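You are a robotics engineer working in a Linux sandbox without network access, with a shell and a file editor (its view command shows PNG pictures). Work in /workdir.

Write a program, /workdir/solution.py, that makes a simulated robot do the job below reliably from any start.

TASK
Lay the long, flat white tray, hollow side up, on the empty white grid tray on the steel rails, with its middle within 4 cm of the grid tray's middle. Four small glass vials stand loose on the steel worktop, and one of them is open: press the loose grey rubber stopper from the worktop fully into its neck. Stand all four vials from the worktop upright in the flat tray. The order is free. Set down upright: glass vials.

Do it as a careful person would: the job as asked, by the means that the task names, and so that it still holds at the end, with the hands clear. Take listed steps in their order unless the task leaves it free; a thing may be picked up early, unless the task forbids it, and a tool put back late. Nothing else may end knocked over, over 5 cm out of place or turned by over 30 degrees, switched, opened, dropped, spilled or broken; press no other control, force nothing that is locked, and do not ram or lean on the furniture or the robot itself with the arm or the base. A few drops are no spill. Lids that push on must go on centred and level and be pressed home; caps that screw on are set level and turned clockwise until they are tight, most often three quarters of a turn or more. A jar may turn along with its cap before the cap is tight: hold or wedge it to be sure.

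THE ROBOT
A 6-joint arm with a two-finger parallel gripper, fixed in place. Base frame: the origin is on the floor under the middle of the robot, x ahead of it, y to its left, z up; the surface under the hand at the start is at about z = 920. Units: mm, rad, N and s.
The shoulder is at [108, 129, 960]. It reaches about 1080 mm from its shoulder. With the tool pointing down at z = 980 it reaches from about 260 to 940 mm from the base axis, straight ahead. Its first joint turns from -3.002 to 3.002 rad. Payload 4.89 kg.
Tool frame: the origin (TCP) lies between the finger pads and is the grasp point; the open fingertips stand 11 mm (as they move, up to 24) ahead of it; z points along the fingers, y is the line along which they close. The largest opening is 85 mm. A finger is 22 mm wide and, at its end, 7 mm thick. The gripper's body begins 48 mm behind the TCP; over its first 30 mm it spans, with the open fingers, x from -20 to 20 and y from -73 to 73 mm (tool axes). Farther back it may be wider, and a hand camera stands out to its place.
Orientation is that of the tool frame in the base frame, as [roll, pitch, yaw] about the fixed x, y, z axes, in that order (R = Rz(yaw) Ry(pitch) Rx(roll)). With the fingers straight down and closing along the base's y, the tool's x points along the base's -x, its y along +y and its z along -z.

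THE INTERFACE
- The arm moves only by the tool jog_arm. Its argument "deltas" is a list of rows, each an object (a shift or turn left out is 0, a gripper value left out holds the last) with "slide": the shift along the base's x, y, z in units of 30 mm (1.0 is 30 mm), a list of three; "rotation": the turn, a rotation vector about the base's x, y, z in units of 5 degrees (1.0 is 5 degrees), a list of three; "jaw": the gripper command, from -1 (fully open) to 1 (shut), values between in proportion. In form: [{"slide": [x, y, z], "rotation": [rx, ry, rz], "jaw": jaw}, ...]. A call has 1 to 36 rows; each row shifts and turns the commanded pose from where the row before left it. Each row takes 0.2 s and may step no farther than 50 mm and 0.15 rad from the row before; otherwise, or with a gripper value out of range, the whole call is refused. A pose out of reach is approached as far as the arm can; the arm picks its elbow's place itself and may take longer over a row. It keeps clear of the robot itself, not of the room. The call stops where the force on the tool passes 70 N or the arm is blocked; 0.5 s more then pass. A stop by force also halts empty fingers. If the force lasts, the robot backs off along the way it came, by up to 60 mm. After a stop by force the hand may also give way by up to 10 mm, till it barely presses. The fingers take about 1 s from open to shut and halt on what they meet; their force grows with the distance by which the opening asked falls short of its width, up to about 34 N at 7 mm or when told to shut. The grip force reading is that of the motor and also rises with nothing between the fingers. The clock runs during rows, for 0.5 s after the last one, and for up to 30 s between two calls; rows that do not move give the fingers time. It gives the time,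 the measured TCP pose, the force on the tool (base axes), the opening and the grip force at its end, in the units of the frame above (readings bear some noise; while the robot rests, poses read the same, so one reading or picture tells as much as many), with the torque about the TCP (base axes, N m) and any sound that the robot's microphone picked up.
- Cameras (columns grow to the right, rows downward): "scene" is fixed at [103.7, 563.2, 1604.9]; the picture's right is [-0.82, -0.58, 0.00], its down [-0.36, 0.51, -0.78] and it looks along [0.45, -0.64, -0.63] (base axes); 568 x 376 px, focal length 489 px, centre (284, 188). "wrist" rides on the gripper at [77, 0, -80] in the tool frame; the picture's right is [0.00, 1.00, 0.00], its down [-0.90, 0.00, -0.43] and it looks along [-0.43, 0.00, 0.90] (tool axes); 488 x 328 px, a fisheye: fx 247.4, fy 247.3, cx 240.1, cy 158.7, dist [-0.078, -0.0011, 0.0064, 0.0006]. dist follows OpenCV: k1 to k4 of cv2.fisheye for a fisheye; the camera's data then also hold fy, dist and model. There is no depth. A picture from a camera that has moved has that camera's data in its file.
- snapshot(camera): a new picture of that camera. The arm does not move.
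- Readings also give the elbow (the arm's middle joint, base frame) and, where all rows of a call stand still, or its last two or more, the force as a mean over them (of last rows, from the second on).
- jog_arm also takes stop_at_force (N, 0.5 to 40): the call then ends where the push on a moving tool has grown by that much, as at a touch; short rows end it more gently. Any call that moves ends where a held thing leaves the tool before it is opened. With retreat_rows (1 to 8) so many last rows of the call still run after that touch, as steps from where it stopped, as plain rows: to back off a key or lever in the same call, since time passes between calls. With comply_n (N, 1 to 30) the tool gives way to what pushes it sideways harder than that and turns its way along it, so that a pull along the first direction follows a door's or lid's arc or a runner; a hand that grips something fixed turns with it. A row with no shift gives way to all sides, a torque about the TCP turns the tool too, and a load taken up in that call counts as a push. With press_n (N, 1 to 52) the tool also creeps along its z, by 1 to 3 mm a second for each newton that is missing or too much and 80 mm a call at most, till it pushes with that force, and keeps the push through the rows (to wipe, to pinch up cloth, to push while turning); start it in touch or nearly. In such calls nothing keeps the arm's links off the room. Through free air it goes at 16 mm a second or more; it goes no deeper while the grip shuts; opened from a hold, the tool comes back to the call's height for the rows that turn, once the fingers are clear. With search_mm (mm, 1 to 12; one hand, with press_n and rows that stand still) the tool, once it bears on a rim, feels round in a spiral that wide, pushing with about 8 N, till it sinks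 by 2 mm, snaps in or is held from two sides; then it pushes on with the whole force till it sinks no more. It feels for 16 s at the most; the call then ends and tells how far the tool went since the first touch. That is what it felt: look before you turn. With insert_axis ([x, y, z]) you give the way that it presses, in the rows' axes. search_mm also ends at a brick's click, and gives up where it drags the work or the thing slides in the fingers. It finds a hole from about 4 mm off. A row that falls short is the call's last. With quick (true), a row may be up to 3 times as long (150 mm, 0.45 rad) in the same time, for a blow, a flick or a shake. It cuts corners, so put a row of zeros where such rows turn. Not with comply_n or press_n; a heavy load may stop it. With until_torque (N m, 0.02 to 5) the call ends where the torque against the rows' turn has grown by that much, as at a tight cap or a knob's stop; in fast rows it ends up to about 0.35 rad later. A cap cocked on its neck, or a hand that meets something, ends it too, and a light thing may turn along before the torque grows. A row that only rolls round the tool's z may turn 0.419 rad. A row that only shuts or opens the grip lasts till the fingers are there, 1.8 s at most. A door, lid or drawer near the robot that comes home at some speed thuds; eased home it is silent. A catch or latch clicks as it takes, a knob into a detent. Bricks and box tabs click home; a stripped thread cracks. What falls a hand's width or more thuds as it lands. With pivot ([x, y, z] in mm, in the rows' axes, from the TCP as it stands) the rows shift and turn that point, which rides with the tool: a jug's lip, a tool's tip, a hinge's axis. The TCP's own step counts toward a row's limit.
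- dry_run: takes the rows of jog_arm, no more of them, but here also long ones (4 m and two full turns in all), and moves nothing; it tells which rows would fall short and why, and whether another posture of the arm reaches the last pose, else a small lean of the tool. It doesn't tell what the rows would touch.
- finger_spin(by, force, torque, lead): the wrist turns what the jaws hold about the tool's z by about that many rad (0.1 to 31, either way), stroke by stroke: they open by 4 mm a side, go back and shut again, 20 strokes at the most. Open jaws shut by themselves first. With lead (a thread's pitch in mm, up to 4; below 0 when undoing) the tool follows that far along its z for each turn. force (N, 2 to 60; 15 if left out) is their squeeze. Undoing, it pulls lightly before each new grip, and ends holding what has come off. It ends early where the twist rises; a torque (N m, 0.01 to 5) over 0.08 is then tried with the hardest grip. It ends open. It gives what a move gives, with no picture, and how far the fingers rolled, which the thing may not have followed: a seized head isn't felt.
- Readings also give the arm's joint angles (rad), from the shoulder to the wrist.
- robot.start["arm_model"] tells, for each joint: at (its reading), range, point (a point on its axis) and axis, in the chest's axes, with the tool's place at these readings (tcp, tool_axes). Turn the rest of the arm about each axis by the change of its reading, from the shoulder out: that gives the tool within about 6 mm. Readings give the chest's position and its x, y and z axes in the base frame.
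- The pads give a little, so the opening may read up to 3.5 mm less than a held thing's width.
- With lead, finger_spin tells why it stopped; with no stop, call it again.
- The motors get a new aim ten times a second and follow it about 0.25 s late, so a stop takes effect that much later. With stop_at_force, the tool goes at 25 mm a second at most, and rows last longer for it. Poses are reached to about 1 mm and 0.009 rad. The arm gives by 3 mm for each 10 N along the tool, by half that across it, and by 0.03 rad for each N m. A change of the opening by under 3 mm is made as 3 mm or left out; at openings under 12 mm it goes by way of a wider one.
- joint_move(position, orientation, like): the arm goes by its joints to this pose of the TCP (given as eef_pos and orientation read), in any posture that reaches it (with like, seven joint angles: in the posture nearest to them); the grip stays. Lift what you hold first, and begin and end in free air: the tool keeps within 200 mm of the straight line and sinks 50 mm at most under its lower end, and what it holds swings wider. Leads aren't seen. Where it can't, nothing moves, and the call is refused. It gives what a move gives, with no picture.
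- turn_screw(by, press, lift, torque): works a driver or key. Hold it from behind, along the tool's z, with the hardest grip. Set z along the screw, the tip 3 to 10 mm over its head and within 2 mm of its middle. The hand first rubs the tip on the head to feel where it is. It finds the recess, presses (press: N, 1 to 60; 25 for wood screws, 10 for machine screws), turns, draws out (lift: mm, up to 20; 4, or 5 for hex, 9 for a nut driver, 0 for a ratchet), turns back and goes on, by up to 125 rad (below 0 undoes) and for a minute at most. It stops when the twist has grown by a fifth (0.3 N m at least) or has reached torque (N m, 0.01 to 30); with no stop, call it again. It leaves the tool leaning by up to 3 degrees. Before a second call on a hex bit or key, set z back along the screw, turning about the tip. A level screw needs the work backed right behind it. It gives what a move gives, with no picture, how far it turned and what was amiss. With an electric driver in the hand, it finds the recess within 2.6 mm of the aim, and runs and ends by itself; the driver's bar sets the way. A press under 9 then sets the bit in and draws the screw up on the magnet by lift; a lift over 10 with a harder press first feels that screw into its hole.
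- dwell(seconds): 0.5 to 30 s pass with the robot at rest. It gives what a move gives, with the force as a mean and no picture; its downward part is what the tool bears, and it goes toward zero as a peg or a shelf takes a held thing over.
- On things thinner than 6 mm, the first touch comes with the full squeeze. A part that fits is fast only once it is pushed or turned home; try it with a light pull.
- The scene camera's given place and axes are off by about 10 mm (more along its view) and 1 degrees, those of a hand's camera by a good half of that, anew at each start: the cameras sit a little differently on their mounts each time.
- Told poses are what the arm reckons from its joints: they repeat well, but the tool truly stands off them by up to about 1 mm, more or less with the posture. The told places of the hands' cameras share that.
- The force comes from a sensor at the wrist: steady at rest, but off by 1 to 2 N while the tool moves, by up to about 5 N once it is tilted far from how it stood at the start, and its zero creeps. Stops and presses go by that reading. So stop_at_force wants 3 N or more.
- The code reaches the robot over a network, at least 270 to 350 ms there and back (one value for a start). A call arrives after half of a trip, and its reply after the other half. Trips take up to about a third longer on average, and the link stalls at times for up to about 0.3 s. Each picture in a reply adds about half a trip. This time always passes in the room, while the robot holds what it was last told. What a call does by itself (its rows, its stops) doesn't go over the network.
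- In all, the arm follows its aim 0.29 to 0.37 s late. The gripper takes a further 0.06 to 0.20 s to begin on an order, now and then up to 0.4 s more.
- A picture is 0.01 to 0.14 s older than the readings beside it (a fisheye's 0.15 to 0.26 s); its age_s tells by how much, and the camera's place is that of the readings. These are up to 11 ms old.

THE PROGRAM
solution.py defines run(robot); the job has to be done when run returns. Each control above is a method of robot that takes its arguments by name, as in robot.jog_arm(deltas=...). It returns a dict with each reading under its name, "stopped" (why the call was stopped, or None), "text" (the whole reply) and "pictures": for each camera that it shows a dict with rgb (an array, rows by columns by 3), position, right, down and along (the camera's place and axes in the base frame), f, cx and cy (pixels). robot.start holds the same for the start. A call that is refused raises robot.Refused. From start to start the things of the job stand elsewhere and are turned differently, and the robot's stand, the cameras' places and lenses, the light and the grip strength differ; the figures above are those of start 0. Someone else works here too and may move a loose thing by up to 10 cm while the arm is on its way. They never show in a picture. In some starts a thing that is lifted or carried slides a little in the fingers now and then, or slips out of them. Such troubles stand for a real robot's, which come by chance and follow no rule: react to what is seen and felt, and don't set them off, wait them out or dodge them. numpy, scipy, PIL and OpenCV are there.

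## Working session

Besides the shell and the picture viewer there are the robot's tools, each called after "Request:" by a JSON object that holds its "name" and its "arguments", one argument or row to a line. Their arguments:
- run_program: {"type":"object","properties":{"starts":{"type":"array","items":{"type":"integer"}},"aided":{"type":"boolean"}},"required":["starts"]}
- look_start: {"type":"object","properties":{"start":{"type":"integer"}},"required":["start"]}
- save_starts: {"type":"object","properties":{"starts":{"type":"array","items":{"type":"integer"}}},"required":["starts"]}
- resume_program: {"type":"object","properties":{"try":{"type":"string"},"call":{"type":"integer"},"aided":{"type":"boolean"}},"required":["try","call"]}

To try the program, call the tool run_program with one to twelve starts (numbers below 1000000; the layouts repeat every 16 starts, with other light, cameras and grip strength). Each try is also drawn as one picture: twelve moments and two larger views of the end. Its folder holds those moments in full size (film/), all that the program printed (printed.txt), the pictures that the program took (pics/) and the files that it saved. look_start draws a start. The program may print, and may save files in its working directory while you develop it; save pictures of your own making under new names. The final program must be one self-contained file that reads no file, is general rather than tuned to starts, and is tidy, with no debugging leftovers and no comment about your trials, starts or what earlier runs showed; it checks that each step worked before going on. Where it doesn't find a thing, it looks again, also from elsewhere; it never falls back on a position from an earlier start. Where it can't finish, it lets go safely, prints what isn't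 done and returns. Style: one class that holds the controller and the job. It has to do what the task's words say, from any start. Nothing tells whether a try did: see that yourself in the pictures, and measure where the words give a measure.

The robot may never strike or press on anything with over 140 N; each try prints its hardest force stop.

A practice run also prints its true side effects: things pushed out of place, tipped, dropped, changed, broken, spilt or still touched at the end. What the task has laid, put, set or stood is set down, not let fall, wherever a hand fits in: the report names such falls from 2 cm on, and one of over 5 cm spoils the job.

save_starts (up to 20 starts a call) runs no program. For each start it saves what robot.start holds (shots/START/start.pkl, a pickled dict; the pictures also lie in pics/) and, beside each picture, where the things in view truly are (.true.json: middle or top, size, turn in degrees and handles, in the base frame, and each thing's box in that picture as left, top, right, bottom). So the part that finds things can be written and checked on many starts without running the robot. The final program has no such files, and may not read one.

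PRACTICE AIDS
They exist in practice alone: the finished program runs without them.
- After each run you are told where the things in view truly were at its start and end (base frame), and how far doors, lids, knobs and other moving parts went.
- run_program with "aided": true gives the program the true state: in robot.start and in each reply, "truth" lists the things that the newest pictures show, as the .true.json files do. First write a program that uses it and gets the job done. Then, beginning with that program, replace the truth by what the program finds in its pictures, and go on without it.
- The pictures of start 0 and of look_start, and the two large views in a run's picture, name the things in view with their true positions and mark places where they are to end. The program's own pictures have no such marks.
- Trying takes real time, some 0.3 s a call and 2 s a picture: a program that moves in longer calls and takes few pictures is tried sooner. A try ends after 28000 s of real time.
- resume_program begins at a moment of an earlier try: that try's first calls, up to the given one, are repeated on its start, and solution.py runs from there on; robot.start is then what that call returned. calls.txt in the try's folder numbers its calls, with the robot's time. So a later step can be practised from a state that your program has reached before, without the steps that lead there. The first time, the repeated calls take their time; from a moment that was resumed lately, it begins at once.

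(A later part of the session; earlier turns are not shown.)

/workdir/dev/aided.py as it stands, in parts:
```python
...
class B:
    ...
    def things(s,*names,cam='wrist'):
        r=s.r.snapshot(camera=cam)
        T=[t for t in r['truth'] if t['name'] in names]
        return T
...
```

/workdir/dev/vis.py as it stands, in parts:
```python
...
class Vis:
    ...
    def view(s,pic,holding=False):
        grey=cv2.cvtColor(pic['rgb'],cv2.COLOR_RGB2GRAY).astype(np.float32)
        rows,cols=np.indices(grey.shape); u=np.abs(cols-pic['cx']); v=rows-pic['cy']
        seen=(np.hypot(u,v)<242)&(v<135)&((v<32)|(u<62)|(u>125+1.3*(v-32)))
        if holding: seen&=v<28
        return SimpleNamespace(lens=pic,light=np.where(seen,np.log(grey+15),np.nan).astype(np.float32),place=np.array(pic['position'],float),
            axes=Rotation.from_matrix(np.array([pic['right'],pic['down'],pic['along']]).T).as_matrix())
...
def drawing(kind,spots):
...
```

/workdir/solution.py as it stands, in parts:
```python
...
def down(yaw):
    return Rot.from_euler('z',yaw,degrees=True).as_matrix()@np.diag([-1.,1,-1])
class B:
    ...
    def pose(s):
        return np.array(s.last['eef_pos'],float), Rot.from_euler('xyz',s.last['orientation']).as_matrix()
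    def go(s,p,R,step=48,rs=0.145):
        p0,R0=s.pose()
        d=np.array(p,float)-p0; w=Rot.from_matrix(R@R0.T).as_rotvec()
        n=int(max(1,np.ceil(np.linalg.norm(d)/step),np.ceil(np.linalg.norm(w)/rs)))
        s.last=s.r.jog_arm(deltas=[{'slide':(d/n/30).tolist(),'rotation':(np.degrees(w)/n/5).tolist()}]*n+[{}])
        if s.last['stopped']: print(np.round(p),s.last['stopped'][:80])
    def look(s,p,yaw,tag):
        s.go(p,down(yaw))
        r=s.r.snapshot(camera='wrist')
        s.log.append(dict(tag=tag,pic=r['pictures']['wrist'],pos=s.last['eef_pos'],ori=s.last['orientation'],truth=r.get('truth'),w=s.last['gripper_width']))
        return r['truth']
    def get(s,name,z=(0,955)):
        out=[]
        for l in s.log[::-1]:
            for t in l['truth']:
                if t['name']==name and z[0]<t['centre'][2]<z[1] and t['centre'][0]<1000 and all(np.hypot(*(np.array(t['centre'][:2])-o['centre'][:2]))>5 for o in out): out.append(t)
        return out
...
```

```bash
cd /workdir; cat > dev/main.py <<'EOF'
"""Stopper the open vial, lay the flat tray on the grid tray and stand the four vials in it.

Everything is found with the wrist camera, by matching the things' known outlines in several
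views at once. Heights are felt by touch. Units: mm, rad, N.
"""
from types import SimpleNamespace

import cv2
import numpy as np
from scipy import ndimage
from scipy.optimize import least_squares
from scipy.spatial.transform import Rotation

# The robot.
WORKTOP_Z = 920.0       # first guess, until the fingers have touched it
FULL_OPENING = 85.0
TIP_REACH = 24.0        # of nearly shut fingertips beyond the TCP
CAMERA_SETBACK = 77.0
ARM_REACH = 915.0       # from the base axis, fingers down, at working height
ROW_TIME = 0.2
FINGERS_DOWN = Rotation.from_euler("y", np.pi)

# Heights of the TCP over the worktop.
SURVEY_HEIGHT = 235.0
LOOK_HEIGHT = 140.0

# The things.
VIAL_COUNT = 4
VIAL_HEIGHT, VIAL_WIDTH = 48.0, 25.0
STOPPER_HEIGHT, STOPPER_WIDTH, FLANGE = 10.0, 19.0, 3.0
TRAY_HALF = np.array([161.0, 47.0])
TRAY_HEIGHT, TRAY_FLOOR, TRAY_WALL, TRAY_WALL_MIDDLE = 18.0, 5.0, 22.0, 36.0
TRAY_STEPS = ((149.5, 36.0), (136.0, 25.0))     # half sizes of the two shaded steps inside
GRID_HALF, GRID_HEIGHT = np.array([116.0, 110.0]), 28.0
GRID_PITCH, GRID_HOLE_RADIUS = (36.6, 32.6), 14.0
SLOT_PITCH, SLOT_LIMIT = 38.0, 114.0

# How far over a thing's foot the fingertips end when they hold it.
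STOPPER_GRIP, VIAL_GRIP, TRAY_GRIP = 5.0, 13.0, 7.5
CARRY_HEIGHT = 60.0     # of a carried thing's foot: clears standing vials


def unit(angle):
    return np.stack([np.cos(angle), np.sin(angle)], -1)


def wrap(angle, period=2 * np.pi):
    return (angle + period / 2) % period - period / 2


def distance(a, b):
    return np.linalg.norm(np.subtract(a, b), axis=-1)


def at_height(xy, z):
    xy = np.asarray(xy, float)
    return np.concatenate([xy, np.broadcast_to(z, xy.shape[:-1])[..., None]], -1)


def in_frame(xy, origin, heading):
    """Points as (along, across) in a frame with that origin and heading."""
    return np.subtract(xy, origin) @ unit(np.array([heading, heading + np.pi / 2])).T


def lattice(centre, half, step):
    counts = np.round(np.broadcast_to(half, 2) / step)
    axes = [c + step * np.arange(-n, n + 1) for c, n in zip(centre, counts)]
    return np.stack(np.meshgrid(*axes, indexing="ij"), -1)


def best_index(scores):
    return np.unravel_index(np.argmax(scores), scores.shape)


def round_outline(sections, far, near, flanks):
    """The outline of an upright round thing, as probes (radius, height, degrees, side).

    Degrees count from the direction away from the camera. The sections (radius, height) are
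    the circles that can hide a probe; it is then pushed out to their edge.
    """
    probes = [(*far, angle, 0) for angle in range(-44, 45, 22)]
    probes += [(*near, angle, 1) for angle in range(136, 225, 22)]
    probes += [(radius, height, sign * angle, side)
               for radius, height, angle in flanks for sign, side in ((1, 2), (-1, 3))]
    return SimpleNamespace(sections=sections, probes=np.array(probes, float))


STOPPER = round_outline([(9.5, 10), (9.5, 7), (6, 1)], far=(9.5, 10), near=(9.5, 7),
                        flanks=[(9.5, 8.5, angle) for angle in (68, 90, 112)])
VIAL = round_outline([(12.4, 33), (9.7, 49)], far=(12.4, 33), near=(12, 1.5),
                     flanks=[(12.4, 33, 65), (12.4, 31, 88), (12.4, 22, 92), (12.4, 13, 92),
                             (12.4, 3, 98), (12.2, 2, 117)])


def tray_drawing(spots):
    """Masks of the flat tray's body and shaded lines, and how much each place counts."""
    size = np.abs(spots)
    lines = np.any([np.abs((size - step).max(-1)) < 1.7 for step in TRAY_STEPS], 0)
    return (size < TRAY_HALF).all(-1), lines, np.where(size[..., 0] > 125, 2.5, 1.0)


def grid_drawing(spots):
    """Masks of the grid tray's body and its five by six holes, and how much each place counts."""
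    size, pitch = np.abs(spots), np.array(GRID_PITCH)
    off_hole = (size + pitch * (0.5, 0)) % pitch - pitch / 2
    holes = (distance(off_hole, 0) < GRID_HOLE_RADIUS) & (size < pitch * (2.5, 3)).all(-1)
    return (size < GRID_HALF).all(-1), holes, 1.0


def fine_detail(image, step):
    """What is left of a map (step mm a cell, NaN where unseen) without its broad shading."""
    seen, known = np.isfinite(image).astype(np.float32), np.nan_to_num(image)
    known_sum, seen_sum = (cv2.GaussianBlur(m, (0, 0), 4 / step) for m in (known, seen))
    return (known - known_sum / (seen_sum + 1e-6)) * seen


class VialJob:
    """The controller and the job. A step that goes wrong raises RuntimeError and is retried."""

    def __init__(self, robot):
        self.robot = robot
        self.reading = robot.start
        self.table = WORKTOP_Z
        self.mount = np.zeros(6)        # the wrist camera's true shift and turn on its mount
        self.sightings = []             # (view, pixel) of the loose stopper, for the mount
        self.held = None
        self.views, self.surveys, self.stale = [], 0, True
        self.vials, self.stoppers, self.tray, self.grid = [], [], None, None
        self.stoppered = False

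    # ------------------------------------------------------------------ the arm

    @property
    def tcp(self):
        return np.array(self.reading["eef_pos"], float)

    @property
    def attitude(self):
        """The tool's yaw, pitch and roll from fingers straight down."""
        tool = Rotation.from_euler("xyz", self.reading["orientation"])
        return (tool * FINGERS_DOWN.inv()).as_euler("ZYX")

    @property
    def opening(self):
        return self.reading["gripper_width"]

    def jog(self, rows, **options):
        """Run the rows and tell why they stopped, if they did."""
        self.reading = self.robot.jog_arm(deltas=rows, **options)
        if self.held and self.opening < self.held.width - 6:
            name, self.held = self.held.name, None
            raise RuntimeError(f"the {name} slipped out of the fingers")
        return self.reading["stopped"]

    def rows_to(self, xy, z, yaw, speed, pitch=0.0):
        """Rows along a straight line from the measured pose, eased at both ends."""
        shift, start = at_height(xy, z) - self.tcp, self.attitude
        turn = np.array([start[0] if yaw is None else yaw, pitch, 0.0]) - start
        count = max(distance(shift, 0) / (speed * ROW_TIME), distance(turn, 0) / 0.13)
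        count = int(min(np.ceil(count) + 2 * (count > 1), 35)) or 1
        shares = np.minimum(np.minimum(np.arange(count), np.arange(count)[::-1]) + 1, 3.0)
        shares /= shares.sum()
        path = Rotation.from_euler("ZYX", start + np.outer(np.cumsum(np.r_[0, shares]), turn))
        turns = (path[1:] * path[:-1].inv()).as_rotvec(degrees=True)
        return [{"slide": (shift * share / 30).tolist(), "rotation": (step / 5).tolist()}
                for share, step in zip(shares, turns)]

    def move(self, xy, z, yaw=None, speed=220.0, pitch=0.0):
        """Move through free air and come to rest."""
        stopped = self.jog(self.rows_to(xy, z, yaw, speed, pitch) + [{}])
        if stopped:
            raise RuntimeError(f"a move ended early ({stopped})")

    def align(self, xy, z, yaw):
        """Move, then correct what the arm misses."""
        for _ in range(4):
            self.move(xy, z, yaw, speed=100.0)
            if distance(self.tcp[:2], xy) < 0.4 and abs(self.tcp[2] - z) < 0.6:
                break

    def rise(self, z):
        if self.tcp[2] < z - 3:
            self.move(self.tcp[:2], z, speed=80.0)

    def travel(self, xy, z, yaw):
        """Go to a place over the things, rising first."""
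        self.rise(min(z, self.table + LOOK_HEIGHT) - 10)
        self.move(xy, z, yaw)

    def lower(self, xy, z, yaw, speed=22.0):
        """Go down toward z, and tell whether something stopped the hand on the way."""
        for _ in range(4):
            before = self.tcp[2]
            if not self.jog(self.rows_to(xy, z, yaw, speed), stop_at_force=4.0):
                return False
            if before - self.tcp[2] < 1.0:
                break
        return True

    def set_jaws(self, opening):
        self.jog([{"jaw": float(np.clip(1 - 2 * opening / FULL_OPENING, -1, 1))}])

    def grip(self, name, width, floor):
        """Close on a thing that stands on that floor, and check that it is held."""
        self.set_jaws(width - 9)
        if not width - 4.5 < self.opening < width + 3:
            self.set_jaws(width + 14)
            raise RuntimeError(f"the fingers missed the {name}")
        self.held = SimpleNamespace(name=name, width=width, source=self.tcp[:2],
                                    yaw=self.attitude[0], hang=self.tcp[2] - floor)

    def carry(self, xy, foot, yaw, speed=150.0):
        """Move the held thing, with its foot at that height."""
        self.move(xy, foot + self.held.hang, yaw, speed)

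    def set_down(self, xy, floor, yaw):
        """Lower the held thing until it bears on the floor, let go and rise."""
        z = floor + self.held.hang
        if not self.lower(xy, z - 6, yaw, speed=15.0):
            raise RuntimeError(f"nothing bore the {self.held.name}")
        if self.tcp[2] > z + 15:
            raise RuntimeError(f"something is in the way under the {self.held.name}")
        self.let_go()

    def let_go(self):
        width, self.held = self.held.width, None
        self.set_jaws(width + 16)
        self.rise(self.tcp[2] + 60)

    def free_yaw(self, xy, opening):
        """A yaw for gripping at xy that keeps the fingers off the neighbours.

        Toward the worktop's ends the hand turns its narrow side to the equipment there.
        """
        liked = np.clip(2 * np.arctan2(xy[1], xy[0]), -np.pi / 2, np.pi / 2)
        yaws = np.radians(np.arange(-90, 91, 10))
        return min(yaws, key=lambda yaw: 4 * abs(yaw - liked)
                   - min(self.clearance(xy, yaw, opening), 18.0))

    def clearance(self, xy, yaw, opening, mind_tray=True):
        """The room between the lowered fingers and the nearest other thing."""
        others = [thing.xy for thing in self.vials + self.stoppers if distance(thing.xy, xy) > 15]
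        gaps = np.abs(in_frame(np.reshape(others, (-1, 2)), xy, yaw)) - (12, opening / 2 + 18)
        room = np.min(distance(np.maximum(gaps, 0), 0) - VIAL_WIDTH / 2, initial=np.inf)
        if mind_tray and self.tray:
            tips = xy + np.outer((-1, 1), unit(yaw + np.pi / 2)) * (opening / 2 + 4)
            gaps = np.abs(in_frame(tips, self.tray.xy, self.tray.heading)) - TRAY_HALF
            room = min(room, gaps.max(-1).min() - 8)
        return room

    # ------------------------------------------------------------------ the camera

    def picture(self):
        """A wrist picture as log brightness, NaN where the hand or the lens's rim hides it."""
        lens = self.robot.snapshot(camera="wrist")["pictures"]["wrist"]
        grey = cv2.cvtColor(lens["rgb"], cv2.COLOR_RGB2GRAY).astype(np.float32)
        rows, columns = np.indices(grey.shape)
        aside, below = np.abs(columns - lens["cx"]), rows - lens["cy"]
        past_hand = (below < 28) | (aside > 125 + 1.3 * (below - 32))
        if not self.held:
            past_hand |= (aside < 0.7 * self.opening) & (below < 135)
        seen = past_hand & (np.hypot(aside, below) < 242)
        axes = np.array([lens["right"], lens["down"], lens["along"]]).T
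        whole = np.log(grey + 15)
        return SimpleNamespace(lens=lens, whole=whole, light=np.where(seen, whole, np.nan),
                               axes=Rotation.from_matrix(axes).as_matrix())

    def look(self, xy, height, yaw):
        """A picture with the TCP over xy, or as near to it as the arm reaches."""
        if not self.held and self.opening < FULL_OPENING - 5:
            self.rise(self.table + 115)
            self.set_jaws(FULL_OPENING)
        reach = ARM_REACH - 0.45 * max(height - 90, 0)
        self.travel(np.multiply(xy, min(1, reach / distance(xy, 0))), self.table + height, yaw)
        return self.picture()

    def eye(self, view):
        return view.lens["position"] + view.axes @ self.mount[:3]

    def project(self, view, points):
        """Pixels of base-frame points in the fisheye."""
        lens = view.lens
        ray = (points - self.eye(view)) @ view.axes @ Rotation.from_rotvec(self.mount[3:]).as_matrix()
        off_axis = np.hypot(ray[..., 0], ray[..., 1]) + 1e-6
        angle = np.arctan2(off_axis, ray[..., 2])
        scale = angle * np.polyval([*lens["dist"][::-1], 1.0], angle ** 2) / off_axis
        return ray[..., :2] * scale[..., None] * (lens["f"], lens["fy"]) + (lens["cx"], lens["cy"])

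    def sample(self, view, xy, z):
        """The view's log brightness at points of the plane z."""
        pixels = self.project(view, at_height(xy, z))
        return ndimage.map_coordinates(view.light, [pixels[..., 1], pixels[..., 0]],
                                       order=1, cval=np.nan)

    def dullest(self, views, xy, z):
        """The least brightness over the views: steel loses its glare, white stays white."""
        return np.fmin.reduce([self.sample(view, xy, z) for view in views])

    # ------------------------------------------------------------------ round things

    def outline_steps(self, view, shape, spots, floor, gap):
        """How much brighter it is just outside than just inside the outline, for each probe."""
        eye = self.eye(view)
        depth, away = eye[2] - floor, spots - eye[:2]
        radius, height, degrees, _ = shape.probes.T
        angle = np.radians(degrees)
        normal = unit(np.arctan2(away[:, 1:], away[:, :1]) + angle)
        zoom = depth / (depth - height)
        extent = radius * zoom
        for section_radius, section_height in shape.sections:
            section_zoom = depth / (depth - section_height)
            lead = distance(away, 0)[:, None] * (section_zoom - zoom)
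            room = (section_radius * section_zoom) ** 2 - (lead * np.sin(angle)) ** 2
            edge = lead * np.cos(angle) + np.sqrt(np.abs(room))
            extent = np.maximum(extent, np.where(room > 0, edge, 0))
        edge = eye[:2] + away[:, None] * zoom[:, None] + extent[..., None] * normal
        return (self.sample(view, edge + gap * normal, floor)
                - self.sample(view, edge - gap * normal, floor))

    def evidence(self, views, shape, spots, floor, gap, full_step):
        """For each spot and each of the outline's four sides, how well it shows (-1 to 1)."""
        flat = spots.reshape(-1, 2)
        sides = np.eye(4)[shape.probes[:, 3].astype(int)]
        sides /= sides.sum(0)
        total, weight = np.zeros((2, len(flat), 4))
        for view in views:
            eye = self.eye(view)
            steepness = 1 - (distance(flat, eye[:2]) / (eye[2] - floor)) ** 2
            use = steepness > 0
            steps = self.outline_steps(view, shape, flat[use], floor, gap)
            total[use] += steepness[use, None] * (np.tanh(np.nan_to_num(steps) / full_step) @ sides)
            weight[use] += steepness[use, None] * (np.isfinite(steps) @ sides)
        return (total / (weight + 0.3)).reshape(spots.shape[:-1] + (4,))

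    def likeness(self, views, shape, spots, floor, gap=1.6):
        """How much the views show the shape at the spots; the weaker sides count most."""
        sides = self.evidence(views, shape, spots, floor, gap, 0.12)
        return np.sort(sides, -1) @ (0.25, 0.45, 0.2, 0.1)

    def locate(self, views, shape, xy, floor, within):
        """The best fit of the shape near xy, to a fraction of a pixel."""
        spots = lattice(xy, within, 1.0)
        scores = self.likeness(views, shape, spots, floor)
        xy = spots[best_index(scores)]
        for half, step in ((1.8, 0.6), (0.6, 0.15)):
            spots = lattice(xy, half, step)
            fits = self.evidence(views, shape, spots, floor, 1.2, 0.25).mean(-1)
            xy = spots[best_index(ndimage.uniform_filter(fits, 3, mode="nearest"))]
        return SimpleNamespace(xy=xy, floor=floor, score=scores.max())

    def detect(self, views, shape, spots, floor, least):
        """The places among the spots where the shape shows, best first."""
        scores, found = self.likeness(views, shape, spots, floor, gap=1.8), []
        while len(found) < 10 and scores.max(initial=0) > 0.6 * least:
            found.append(self.locate(views, shape, spots[np.argmax(scores)], floor, 3))
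            scores[distance(spots, found[-1].xy) < 20] = 0
        return sorted((f for f in found if f.score > least), key=lambda f: -f.score)

    def lid_shade(self, views, vial):
        """How much darker than its surroundings a vial's top is: a stopper is, a glass lip isn't."""
        ring, z = unit(np.arange(16) * np.pi / 8), vial.floor + VIAL_HEIGHT + 1.5
        shades = np.array([self.sample(view, vial.xy + 20 * ring, z)
                           - self.sample(view, vial.xy + 7.5 * ring, z) for view in views])
        return np.median(shades[np.isfinite(shades)]) if np.isfinite(shades).any() else 0.0

    # ------------------------------------------------------------------ flat things

    def match(self, views, drawing, z, centre, half, step, headings):
        """The place and heading at which a white thing's drawing fits the views best."""
        local = lattice((0, 0), 184, step)
        margin = len(local) // 2
        spots = lattice(centre, np.add(half, margin * step), step)
        maps = [self.sample(view, spots, z) for view in views]
        weights = np.array([np.isfinite(m) / (1 + (distance(spots, e[:2]) / (e[2] - z)) ** 2) ** 2
                            for m, e in zip(maps, map(self.eye, views))])
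        details = np.array([np.tanh(fine_detail(m, step) / 0.04) for m in maps])
        detail = np.float32((details * weights).sum(0) / (weights.sum(0) + 0.1))
        dull = np.fmin.reduce(maps)
        white = np.nan_to_num(np.clip(1 + 2 * (dull - np.nanpercentile(dull, 99)), 0, 1), nan=0.5)
        fits = []
        for heading in headings:
            body, marks, emphasis = drawing(in_frame(local, 0, heading))
            pattern = fine_detail(np.float32(np.where(body, ~marks, 0.6)), step) * emphasis
            scores = (cv2.matchTemplate(detail, np.float32(pattern / np.abs(pattern).sum()), cv2.TM_CCORR)
                      * cv2.matchTemplate(np.float32(white), np.float32(body / body.sum()), cv2.TM_CCORR))
            row, column = best_index(scores)
            fits.append(SimpleNamespace(xy=spots[row + margin, column + margin], heading=heading,
                                        score=scores[row, column]))
        return max(fits, key=lambda fit: fit.score)

    def find_tray(self, views, floor, centre, half):
        z = floor + TRAY_HEIGHT - 5
        rough = self.match(views, tray_drawing, z, centre, half, 2.0, np.radians(np.arange(-90, 90, 1.5)))
        tray = self.match(views, tray_drawing, z, rough.xy, 6, 1.0,
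                          rough.heading + np.radians(np.arange(-2, 2.1, 0.5)))
        tray.floor = floor
        return tray if tray.score > 0.09 else None

    def find_grid(self, views, centre, half):
        grid = self.match(views, grid_drawing, self.table + GRID_HEIGHT, centre, half, 2.0,
                          np.radians(np.arange(-20, 21, 2)))
        return grid if grid.score > 0.09 else None

    # ------------------------------------------------------------------ looking round

    def survey(self):
        """Photograph the worktop along two lanes, from other places each time."""
        shift = np.array([(0, 0), (35, 60), (-30, -50)][self.surveys % 3])
        stations = np.clip(np.linspace(-470, 500, 6) + shift[1], -500, 510)
        if self.tcp[1] > 0:
            stations = stations[::-1]
        route = [(450 + shift[0], y) for y in stations] + [(670 + shift[0], y) for y in stations[::-1]]
        self.rise(self.table + SURVEY_HEIGHT)
        self.views = [self.look(xy, SURVEY_HEIGHT, 0.0) for xy in route]
        self.surveys += 1
        self.stale = False
        self.read_survey()

    def read_survey(self):
        """Note the tray, the grid tray, and the vials and stoppers on the worktop."""
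        spots = lattice((540, 40), (260, 680), 2.5)
        dull = ndimage.median_filter(np.nan_to_num(self.dullest(self.views, spots, self.table)), 11)
        steel = np.median(dull[(np.abs(spots - (540, 40)) < (80, 400)).all(-1)])
        worktop = ndimage.binary_opening(dull > steel - 0.35, np.ones((25, 25)))
        worktop = ndimage.binary_erosion(ndimage.binary_closing(worktop, np.ones((15, 15))), iterations=3)
        self.grid = self.find_grid(self.views, (840, 0), (160, 500)) or self.grid
        if self.grid:
            worktop &= spots[..., 0] < self.grid.xy[0] - GRID_HALF[0] - 20
        if not self.tray_laid():
            self.tray = self.find_tray(self.views, self.table, (540, 0), (240, 600))
        self.vials = self.detect(self.views, VIAL, spots[worktop], self.table, 0.38)
        for vial in self.vials:
            vial.shade = self.lid_shade(self.views, vial)
            worktop &= distance(spots, vial.xy) > 22
        self.stoppers = [] if self.stoppered or self.held else self.detect(
            self.views, STOPPER, spots[worktop], self.table, 0.6)

    def refresh(self):
        if self.stale:
            self.survey()

    def calibrate(self, stopper):
        """Find how the camera sits on its mount from several sightings of the stopper."""
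        self.sightings = []
        for dx, dy, height, degrees in ((0, 0, 210, 0), (50, -60, 140, -45), (0, 0, 120, -90),
                                        (70, 0, 120, 0), (50, 60, 140, 45), (0, 0, 120, 90),
                                        (0, 0, 90, 30)):
            view = self.look(stopper.xy + (dx, dy), height, np.radians(degrees))
            seen = self.locate([view], STOPPER, stopper.xy, self.table, 22)
            if seen.score < 0.45:
                self.sightings = []
                raise RuntimeError("the stopper isn't where it was seen")
            self.sightings.append((view, self.project(view, self.flange_middle(seen.xy))))
        if self.fit_mount(stopper.xy) > 0.6:
            self.sightings, self.mount = [], np.zeros(6)
            raise RuntimeError("the sightings of the stopper disagree")
        self.read_survey()

    def flange_middle(self, xy):
        return at_height(xy, self.table + STOPPER_HEIGHT - FLANGE / 2)

    def fit_mount(self, xy):
        """Set the mount that best explains the sightings; gives the error left, in pixels."""
        def errors(unknowns):
            self.mount = unknowns[:6]
            misses = [self.project(view, self.flange_middle(unknowns[6:])) - pixel
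                      for view, pixel in self.sightings]
            return np.concatenate(misses + [unknowns[:3] * 0.08, unknowns[3:6] * 40])

        fit = least_squares(errors, np.r_[self.mount, xy], x_scale=[1, 1, 1, 4e-3, 4e-3, 4e-3, 1, 1])
        return np.sqrt(np.mean(errors(fit.x)[:-6] ** 2))

    def inspect(self, thing, shape, opening, least):
        """Look closely at a thing from where it is to be gripped; None if it isn't there."""
        yaw = self.free_yaw(thing.xy, opening)
        views = [self.look(thing.xy, LOOK_HEIGHT + thing.floor - self.table, yaw)]
        seen = self.locate(views, shape, thing.xy, thing.floor, 14)
        if seen.score < least + 0.2:
            views.append(self.look_down_on(thing.xy, yaw))
            seen = self.locate(views, shape, thing.xy, thing.floor, 14)
        if seen.score < least:
            return None
        thing.xy, thing.yaw, thing.views = seen.xy, yaw, views
        return thing

    def look_down_on(self, xy, yaw):
        """A picture with the camera right over xy."""
        yaw = np.clip(yaw, -0.5, 0.5)
        return self.look(xy + (CAMERA_SETBACK - 7) * unit(yaw), LOOK_HEIGHT, yaw)

    def next_vial(self, wanted_open):
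        """A vial on the worktop, checked closely; the survey is repeated if things have moved."""
        for _ in range(3):
            self.refresh()
            if wanted_open:
                order = sorted(self.vials, key=lambda v: v.shade - v.score)
            else:
                order = sorted(self.vials, key=lambda v: (v.score < 0.5, distance(v.xy, self.tcp[:2])))
            for vial in order:
                if self.inspect(vial, VIAL, 45.0, 0.36):
                    vial.shade = self.lid_shade(vial.views, vial)
                    if (vial.shade < 0.25) == wanted_open:
                        return vial
                else:
                    self.vials = [other for other in self.vials if other is not vial]
                    if vial.score > 0.5:
                        break
            self.stale = True
        raise RuntimeError(f"no {'open' if wanted_open else 'stoppered'} vial was found")

    # ------------------------------------------------------------------ the stopper

    def stopper_vial(self):
        self.refresh()
        if not self.stoppers:
            raise RuntimeError("the loose stopper wasn't found")
        if not self.sightings:
            self.calibrate(self.stoppers[0])
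        self.next_vial(wanted_open=True)
        self.pick_stopper()
        vial = self.next_vial(wanted_open=True)
        self.insert_stopper(vial)
        self.press_stopper(vial)

    def pick_stopper(self):
        stopper = self.stoppers and self.inspect(self.stoppers[0], STOPPER, 32.0, 0.45)
        if not stopper:
            raise RuntimeError("the stopper isn't where it was seen")
        xy, yaw = stopper.xy, stopper.yaw
        self.set_jaws(32.0)
        self.align(xy, self.table + TIP_REACH + 22, yaw)
        touched = self.lower(xy, self.table + TIP_REACH - 8, yaw, speed=15.0)
        table = self.tcp[2] - TIP_REACH + 0.5
        if not touched or abs(table - self.table) > 5:
            raise RuntimeError("the fingers didn't come down beside the stopper")
        self.table = table
        self.fit_mount(xy)
        self.align(xy, table + TIP_REACH + STOPPER_GRIP, yaw)
        self.grip("stopper", STOPPER_WIDTH, table)
        self.stoppers = []

    def stopper_lead(self):
        """How far the held stopper's middle lies ahead of the TCP, away from the camera."""
        view = self.picture()
        view.light = view.whole
        yaw, foot = self.attitude[0], self.tcp[2] - self.held.hang
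        leads = np.arange(-7, 7, 0.1)
        sides = self.evidence([view], STOPPER, self.tcp[:2] + np.outer(leads, unit(yaw)), foot, 1.2, 0.4)
        return leads[np.argmax(ndimage.uniform_filter1d(sides[:, :2].sum(1), 5))]

    def insert_stopper(self, vial):
        """Lower the held stopper's plug into the vial's neck and let go."""
        yaw, mouth = vial.yaw, self.table + VIAL_HEIGHT
        views = vial.views + ([self.look_down_on(vial.xy, yaw)] if len(vial.views) < 2 else [])
        for nudge in ((0, 0), (1.5, 0), (-1.5, 0), (0, 1.5), (0, -1.5)):
            seen = self.locate(views, VIAL, vial.xy, self.table, 8)
            if seen.score < 0.36:
                raise RuntimeError("the open vial isn't where it was seen")
            vial.xy = seen.xy
            self.carry(vial.xy, mouth + 25, yaw)
            xy = vial.xy + nudge - self.stopper_lead() * unit(yaw)
            on_lip = mouth + self.held.hang
            self.align(xy, on_lip + 5, yaw)
            if not self.lower(xy, on_lip - 11, yaw, speed=10.0):
                raise RuntimeError("the stopper met no vial")
            if self.tcp[2] < on_lip - 2.2:
                self.let_go()
                return
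            views = [self.look_down_on(vial.xy, yaw)]
        raise RuntimeError("the stopper didn't enter the neck")

    def press_stopper(self, vial):
        """Press the stopper home with shut fingertips; it snaps in and then sits lower."""
        if not self.inspect(vial, VIAL, 0.0, 0.45) or self.lid_shade(vial.views, vial) < 0.25:
            raise RuntimeError("the stopper didn't stay in the neck")
        seated = self.table + VIAL_HEIGHT + FLANGE + TIP_REACH
        self.set_jaws(0.0)
        for force in (35.0, 42.0, 50.0):
            self.align(vial.xy, seated + 12, vial.yaw)
            if not self.lower(vial.xy, seated - 4, vial.yaw, speed=12.0):
                raise RuntimeError("the fingertips missed the stopper")
            self.jog([{}] * 15, press_n=force)
            snapped, low = "snap" in str(self.reading.get("heard")), self.tcp[2] < seated + 0.3
            self.move(self.tcp[:2], self.tcp[2] + 45, vial.yaw, speed=60.0)
            if snapped or (low and force > 35):
                self.stoppered = True
                return
        raise RuntimeError("the stopper didn't go home")

    # ------------------------------------------------------------------ the tray

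    def tray_laid(self):
        return bool(self.tray and self.grid and self.tray.floor > self.table + GRID_HEIGHT / 2
                    and distance(self.tray.xy, self.grid.xy) < 32)

    def lay_tray(self):
        self.refresh()
        if not self.tray or not self.grid:
            raise RuntimeError(f"the {'grid tray' if self.tray else 'flat tray'} wasn't found")
        if self.tray_laid():
            return
        side = self.pick_tray()
        yaw = self.grid.heading
        self.carry(self.tcp[:2], self.table + CARRY_HEIGHT, None, speed=50.0)
        xy = self.grid.xy + side * TRAY_WALL_MIDDLE * unit(yaw + np.pi / 2)
        xy *= min(1, ARM_REACH / distance(xy, 0))
        self.carry(xy, self.table + CARRY_HEIGHT, yaw, speed=120.0)
        self.carry(xy, self.table + GRID_HEIGHT + 18, yaw, speed=50.0)
        self.set_down(xy, self.table + GRID_HEIGHT, yaw)
        self.view_grid()
        if not self.tray_laid():
            raise RuntimeError("the flat tray isn't in the middle of the grid tray")

    def pick_tray(self):
        """Pinch the middle of a long wall; gives which: 1 for the tool's left, -1 for its right."""
        tray = self.tray
        for _ in range(3):
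            across = wrap(tray.heading + np.pi / 2, np.pi)
            views = [self.look(tray.xy, LOOK_HEIGHT + 40, yaw) for yaw in (across, wrap(tray.heading, np.pi))]
            before, tray = tray, self.find_tray(views, tray.floor, tray.xy, 120)
            if not tray:
                raise RuntimeError("the flat tray isn't where it was seen")
            if distance(before.xy, tray.xy) < 15:
                break
        self.tray, yaw = tray, wrap(tray.heading, np.pi)
        walls = {side: tray.xy + side * TRAY_WALL_MIDDLE * unit(yaw + np.pi / 2) for side in (1, -1)}
        side = max(walls, key=lambda s: min(self.clearance(walls[s], yaw, 44.0, mind_tray=False), 25)
                   - s * np.sign(self.grid.xy[1]))
        xy, floor = walls[side], tray.floor + TRAY_FLOOR + TIP_REACH
        self.set_jaws(44.0)
        self.move(xy, self.table + LOOK_HEIGHT - 30, yaw)
        self.align(xy, floor + 30, yaw)
        if not self.lower(xy, floor - 8, yaw, speed=18.0) or self.tcp[2] > floor + 2:
            raise RuntimeError("the fingers didn't come down astride the tray's wall")
        self.move(xy, self.tcp[2] + 2 + TRAY_GRIP - TRAY_FLOOR, yaw)
        self.grip("flat tray", TRAY_WALL + 2, tray.floor)
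        return side

    def view_grid(self):
        """Look at the grid tray and note where it and the flat tray on it lie."""
        views = [self.look(self.grid.xy + shift, LOOK_HEIGHT + 60, yaw)
                 for shift, yaw in (((-60, 0), 0.0), ((-70, -20), -0.9))]
        self.grid = self.find_grid(views, self.grid.xy, 110) or self.grid
        self.tray = self.find_tray(views, self.table + GRID_HEIGHT, self.grid.xy, 110)
        return views

    # ------------------------------------------------------------------ the vials

    def vials_in_tray(self):
        views = self.view_grid()
        if not self.tray_laid():
            raise RuntimeError("the flat tray isn't in the middle of the grid tray")
        spots = lattice(self.tray.xy, 140, 2.0)
        well = (np.abs(in_frame(spots, self.tray.xy, self.tray.heading)) < (128, 16)).all(-1)
        found = self.detect(views, VIAL, spots[well], self.tray.floor + TRAY_FLOOR, 0.45)
        return [vial for vial in found if self.lid_shade(views, vial) > 0.25]

    def stand_vials(self):
        standing = self.vials_in_tray()
        while len(standing) < VIAL_COUNT:
            slot = self.free_slot(standing)
            self.pick_vial(self.next_vial(wanted_open=False))
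            floor, yaw = self.tray.floor + TRAY_FLOOR, wrap(self.tray.heading, np.pi)
            self.carry(self.tcp[:2], self.table + CARRY_HEIGHT, None, speed=60.0)
            self.carry(slot, self.table + CARRY_HEIGHT, yaw)
            self.set_down(slot, floor, yaw)
            before, standing = standing, self.vials_in_tray()
            if len(standing) <= len(before):
                raise RuntimeError("a vial isn't standing in the tray")

    def free_slot(self, standing):
        """The farthest free place on the tray's middle line, so that no vial passes over another."""
        axis = unit(wrap(self.tray.heading, np.pi))
        first = np.clip(ARM_REACH - distance(self.tray.xy, 0), 3 * SLOT_PITCH - SLOT_LIMIT, 1.5 * SLOT_PITCH)
        for along in np.arange(first, -SLOT_LIMIT - 5, -1.0):
            slot = self.tray.xy + along * axis
            if all(distance(slot, vial.xy) > SLOT_PITCH - 2 for vial in standing):
                return slot
        raise RuntimeError("there is no room in the tray")

    def pick_vial(self, vial):
        z = vial.floor + VIAL_GRIP + TIP_REACH
        self.set_jaws(45.0)
        self.align(vial.xy, vial.floor + VIAL_HEIGHT + TIP_REACH + 12, vial.yaw)
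        if self.lower(vial.xy, z, vial.yaw):
            raise RuntimeError("something stopped the fingers over a vial")
        self.grip("vial", VIAL_WIDTH, vial.floor)
        self.vials = [other for other in self.vials if other is not vial]

    # ------------------------------------------------------------------ the job

    def recover(self):
        """Put back what is held and lift the hand clear."""
        try:
            if self.held:
                source, yaw = self.held.source, self.held.yaw
                self.rise(self.table + CARRY_HEIGHT + self.held.hang)
                self.carry(source, self.table + CARRY_HEIGHT, yaw)
                self.lower(source, self.table + self.held.hang - 6, yaw)
                self.let_go()
            self.rise(self.table + LOOK_HEIGHT)
        except (RuntimeError, self.robot.Refused) as trouble:
            print(f"While clearing the hand: {trouble}.")
        self.stale = True

    def attempt(self, step, tries):
        for _ in range(tries):
            try:
                step()
                return True
            except (RuntimeError, self.robot.Refused) as trouble:
                print(f"Trouble: {trouble}.")
                self.recover()
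        return False

    def run(self):
        undone = []
        if not self.attempt(self.stopper_vial, 5):
            undone.append("the stopper isn't in the open vial")
        if not self.attempt(self.lay_tray, 5):
            undone.append("the flat tray isn't on the grid tray, and the vials aren't in it")
        elif not self.attempt(self.stand_vials, 6):
            undone.append("not all vials stand in the flat tray")
        print("Not done: " + "; ".join(undone) + "." if undone else "Done.")


def run(robot):
    VialJob(robot).run()
EOF
cat > dev/trace.py <<'EOF'


# ---- development tracing (not part of the final program)
def _trace():
    import builtins, functools
    out = open("trace.txt", "w", buffering=1)
    def fmt(x):
        if isinstance(x, SimpleNamespace):
            return "{" + " ".join(f"{k}={fmt(v)}" for k, v in vars(x).items() if k in ("xy", "score", "heading", "shade", "floor", "yaw", "tilt")) + "}"
        if isinstance(x, (list, tuple)):
            return "[" + " ".join(fmt(v) for v in x) + "]"
        if isinstance(x, np.ndarray):
            return str(np.round(x, 2).tolist()) if x.size < 9 else "arr"
        if isinstance(x, (float, np.floating)):
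            return f"{x:.2f}"
        return str(x)
    count = [0]
    def wrap_method(name):
        f = getattr(VialJob, name, None)
        if f is None:
            return
        @functools.wraps(f)
        def g(self, *a, **k):
            try:
                r = f(self, *a, **k)
            finally:
                if name == "jog":
                    count[0] += 1
                    l = self.reading
                    out.write(f"  #{count[0]} t{l['time']:.0f} {l['eef_pos']} att{np.round(np.degrees(self.attitude)).tolist()} F{l['wrist_force']} M{l['moment']} w{l['gripper_width']} g{l['grip_force']} {k or ''} {(l['stopped'] or '')[:90]} {l.get('heard', '')}\n")
            if name == "picture":
                count[0] += 1
                out.write(f"  #{count[0]} picture\n")
            elif name == "read_survey":
                out.write(f"SURVEY vials {fmt(self.vials)} stoppers {fmt(self.stoppers)} tray {fmt(self.tray)} grid {fmt(self.grid)}\n")
            elif name == "fit_mount":
                out.write(f"MOUNT {fmt(self.mount[:3])} {fmt(np.degrees(self.mount[3:]))} rms {r:.2f} table {self.table:.1f}\n")
            elif name != "jog":
                out.write(f"{name} -> {fmt(r)}\n")
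            return r
        setattr(VialJob, name, g)
    for n in ("jog picture read_survey fit_mount inspect next_vial stopper_lead find_tray find_grid vials_in_tray free_slot "
              "pick_tray pick_stopper pick_vial insert_stopper press_stopper lay_tray grip set_down recover "
              "held_vial_pose held_stopper_pose lying_vials stopper_posture raise_vial turn_stopper").split():
        wrap_method(n)
    old = builtins.print
    def p(*a, **k):
        old(*a, **k); old("PRINT", *a, file=out)
    builtins.print = p
_trace()
EOF
cat dev/main.py dev/trace.py > solution.py; python3 -c "import ast;ast.parse(open('solution.py').read())"
```

```text
(no output)
```

Request:
{"name": "run_program", "arguments": {
  "starts": [0,3]
}}

```text
start 0: the program ran to its end; ended at 409 s after 188 calls; force stops 0; side effects: none; picture: runs/007_start0/film.png
truly, at the start (base frame, mm): flat white tray middle [516.0, -172.0, 929.0], turned 141.0 degrees; central grid tray top top [866.0, -126.0, 948.0], turned -90.0 degrees; glass vial middle [528.0, 304.0, 944.0], turned -124.0 degrees; flat tray well top [516.0, -172.0, 925.0], turned 141.0 degrees; stoppered vial middle [600.0, -341.0, 944.0], turned -90.0 degrees; stoppered vial middle [480.0, -351.0, 944.0], turned -90.0 degrees; stoppered vial middle [580.0, 269.0, 944.0], turned -90.0 degrees; rubber stopper middle [470.0, 200.0, 925.0], turned -90.0 degrees; rubber stopper middle [600.0, -341.0, 966.0], turned -90.0 degrees; rubber stopper middle [580.0, 269.0, 966.0], turned -90.0 degrees; rubber stopper middle [480.0, -351.0, 966.0], turned -90.0 degrees; central grid tray middle [866.0, -126.0, 934.0], turned -90.0 degrees
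truly, at the end (base frame, mm): flat white tray middle [868.0, -127.0, 957.0], turned -180.0 degrees; central grid tray top top [866.0, -126.0, 948.0], turned -90.0 degrees; glass vial middle [794.0, -127.0, 977.0], turned 177.0 degrees; flat tray well top [868.0, -127.0, 953.0], turned -180.0 degrees; stoppered vial middle [904.0, -126.0, 977.0], turned -29.0 degrees; stoppered vial middle [867.0, -126.0, 977.0], turned -21.0 degrees; stoppered vial middle [830.0, -126.0, 977.0], turned -100.0 degrees; rubber stopper middle [794.0, -127.0, 999.0], turned 172.0 degrees; rubber stopper middle [830.0, -126.0, 999.0], turned -100.0 degrees; rubber stopper middle [867.0, -126.0, 999.0], turned -21.0 degrees; rubber stopper middle [904.0, -126.0, 999.0], turned -29.0 degrees; central grid tray middle [866.0, -126.0, 934.0], turned -90.0 degrees
truly, parts that move: infeed switch turns from 0 (shut) to 60 (open) degrees: 0 at the start, 0 to 0 on the way, 0 at the end; main switch turns from 0 (shut) to 60 (open) degrees: 60 at the start, 60 to 60 on the way, 60 at the end; outfeed switch turns from 0 (shut) to 60 (open) degrees: 0 at the start, 0 to 0 on the way, 0 at the end; fill button slides from 0 (shut) to 4 (open) mm: -0 at the start, -0 to -0 on the way, -0 at the end; turntable switch turns from 0 (shut) to 60 (open) degrees: 0 at the start, 0 to 0 on the way, 0 at the end; reset button slides from 0 (shut) to 4 (open) mm: -0 at the start, -0 to -0 on the way, -0 at the end; lane stop peg slides from 0 (shut) to 25 (open) mm: 0 at the start, 0 to 0 on the way, 0 at the end; doser plunger slides from 0 (shut) to 20 (open) mm: -0 at the start, -0 to -0 on the way, -0 at the end
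Done.

start 3: the program ran to its end; ended at 390 s after 182 calls; force stops 0; side effects: none; picture: runs/007_start3/film.png
truly, at the start (base frame, mm): flat white tray middle [469.0, 57.0, 929.0], turned -8.0 degrees; central grid tray top top [866.0, -176.0, 948.0], turned -90.0 degrees; glass vial middle [546.0, 286.0, 944.0], turned 177.0 degrees; flat tray well top [469.0, 57.0, 925.0], turned -8.0 degrees; stoppered vial middle [600.0, -158.0, 944.0], turned -90.0 degrees; stoppered vial middle [480.0, -168.0, 944.0], turned -90.0 degrees; stoppered vial middle [580.0, 452.0, 944.0], turned -90.0 degrees; rubber stopper middle [470.0, 150.0, 925.0], turned -90.0 degrees
truly, at the end (base frame, mm): flat white tray middle [867.0, -176.0, 957.0], turned 0.0 degrees; central grid tray top top [866.0, -176.0, 948.0], turned -90.0 degrees; glass vial middle [824.0, -176.0, 977.0], turned 112.0 degrees; flat tray well top [867.0, -176.0, 953.0], turned 0.0 degrees; stoppered vial middle [897.0, -176.0, 977.0], turned -73.0 degrees; stoppered vial middle [860.0, -177.0, 977.0], turned -50.0 degrees; stoppered vial middle [787.0, -176.0, 977.0], turned -159.0 degrees; rubber stopper middle [787.0, -176.0, 999.0], turned -159.0 degrees; rubber stopper middle [824.0, -176.0, 999.0], turned -135.0 degrees; rubber stopper middle [860.0, -177.0, 999.0], turned -50.0 degrees; rubber stopper middle [897.0, -176.0, 999.0], turned -73.0 degrees; central grid tray middle [866.0, -176.0, 934.0], turned -90.0 degrees
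truly, parts that move: doser plunger slides from 0 (shut) to 20 (open) mm: -0 at the start, -0 to -0 on the way, -0 at the end; digital scale tare button slides from 0 (shut) to 2 (open) mm: -0 at the start, -0 to -0 on the way, -0 at the end; lane stop peg slides from 0 (shut) to 25 (open) mm: 0 at the start, 0 to 0 on the way, 0 at the end; infeed switch turns from 0 (shut) to 60 (open) degrees: 0 at the start, 0 to 0 on the way, 0 at the end; main switch turns from 0 (shut) to 60 (open) degrees: 60 at the start, 60 to 60 on the way, 60 at the end; outfeed switch turns from 0 (shut) to 60 (open) degrees: 0 at the start, 0 to 0 on the way, 0 at the end; fill button slides from 0 (shut) to 4 (open) mm: -0 at the start, -0 to -0 on the way, -0 at the end; turntable switch turns from 0 (shut) to 60 (open) degrees: 0 at the start, 0 to 0 on the way, 0 at the end
Done.
```

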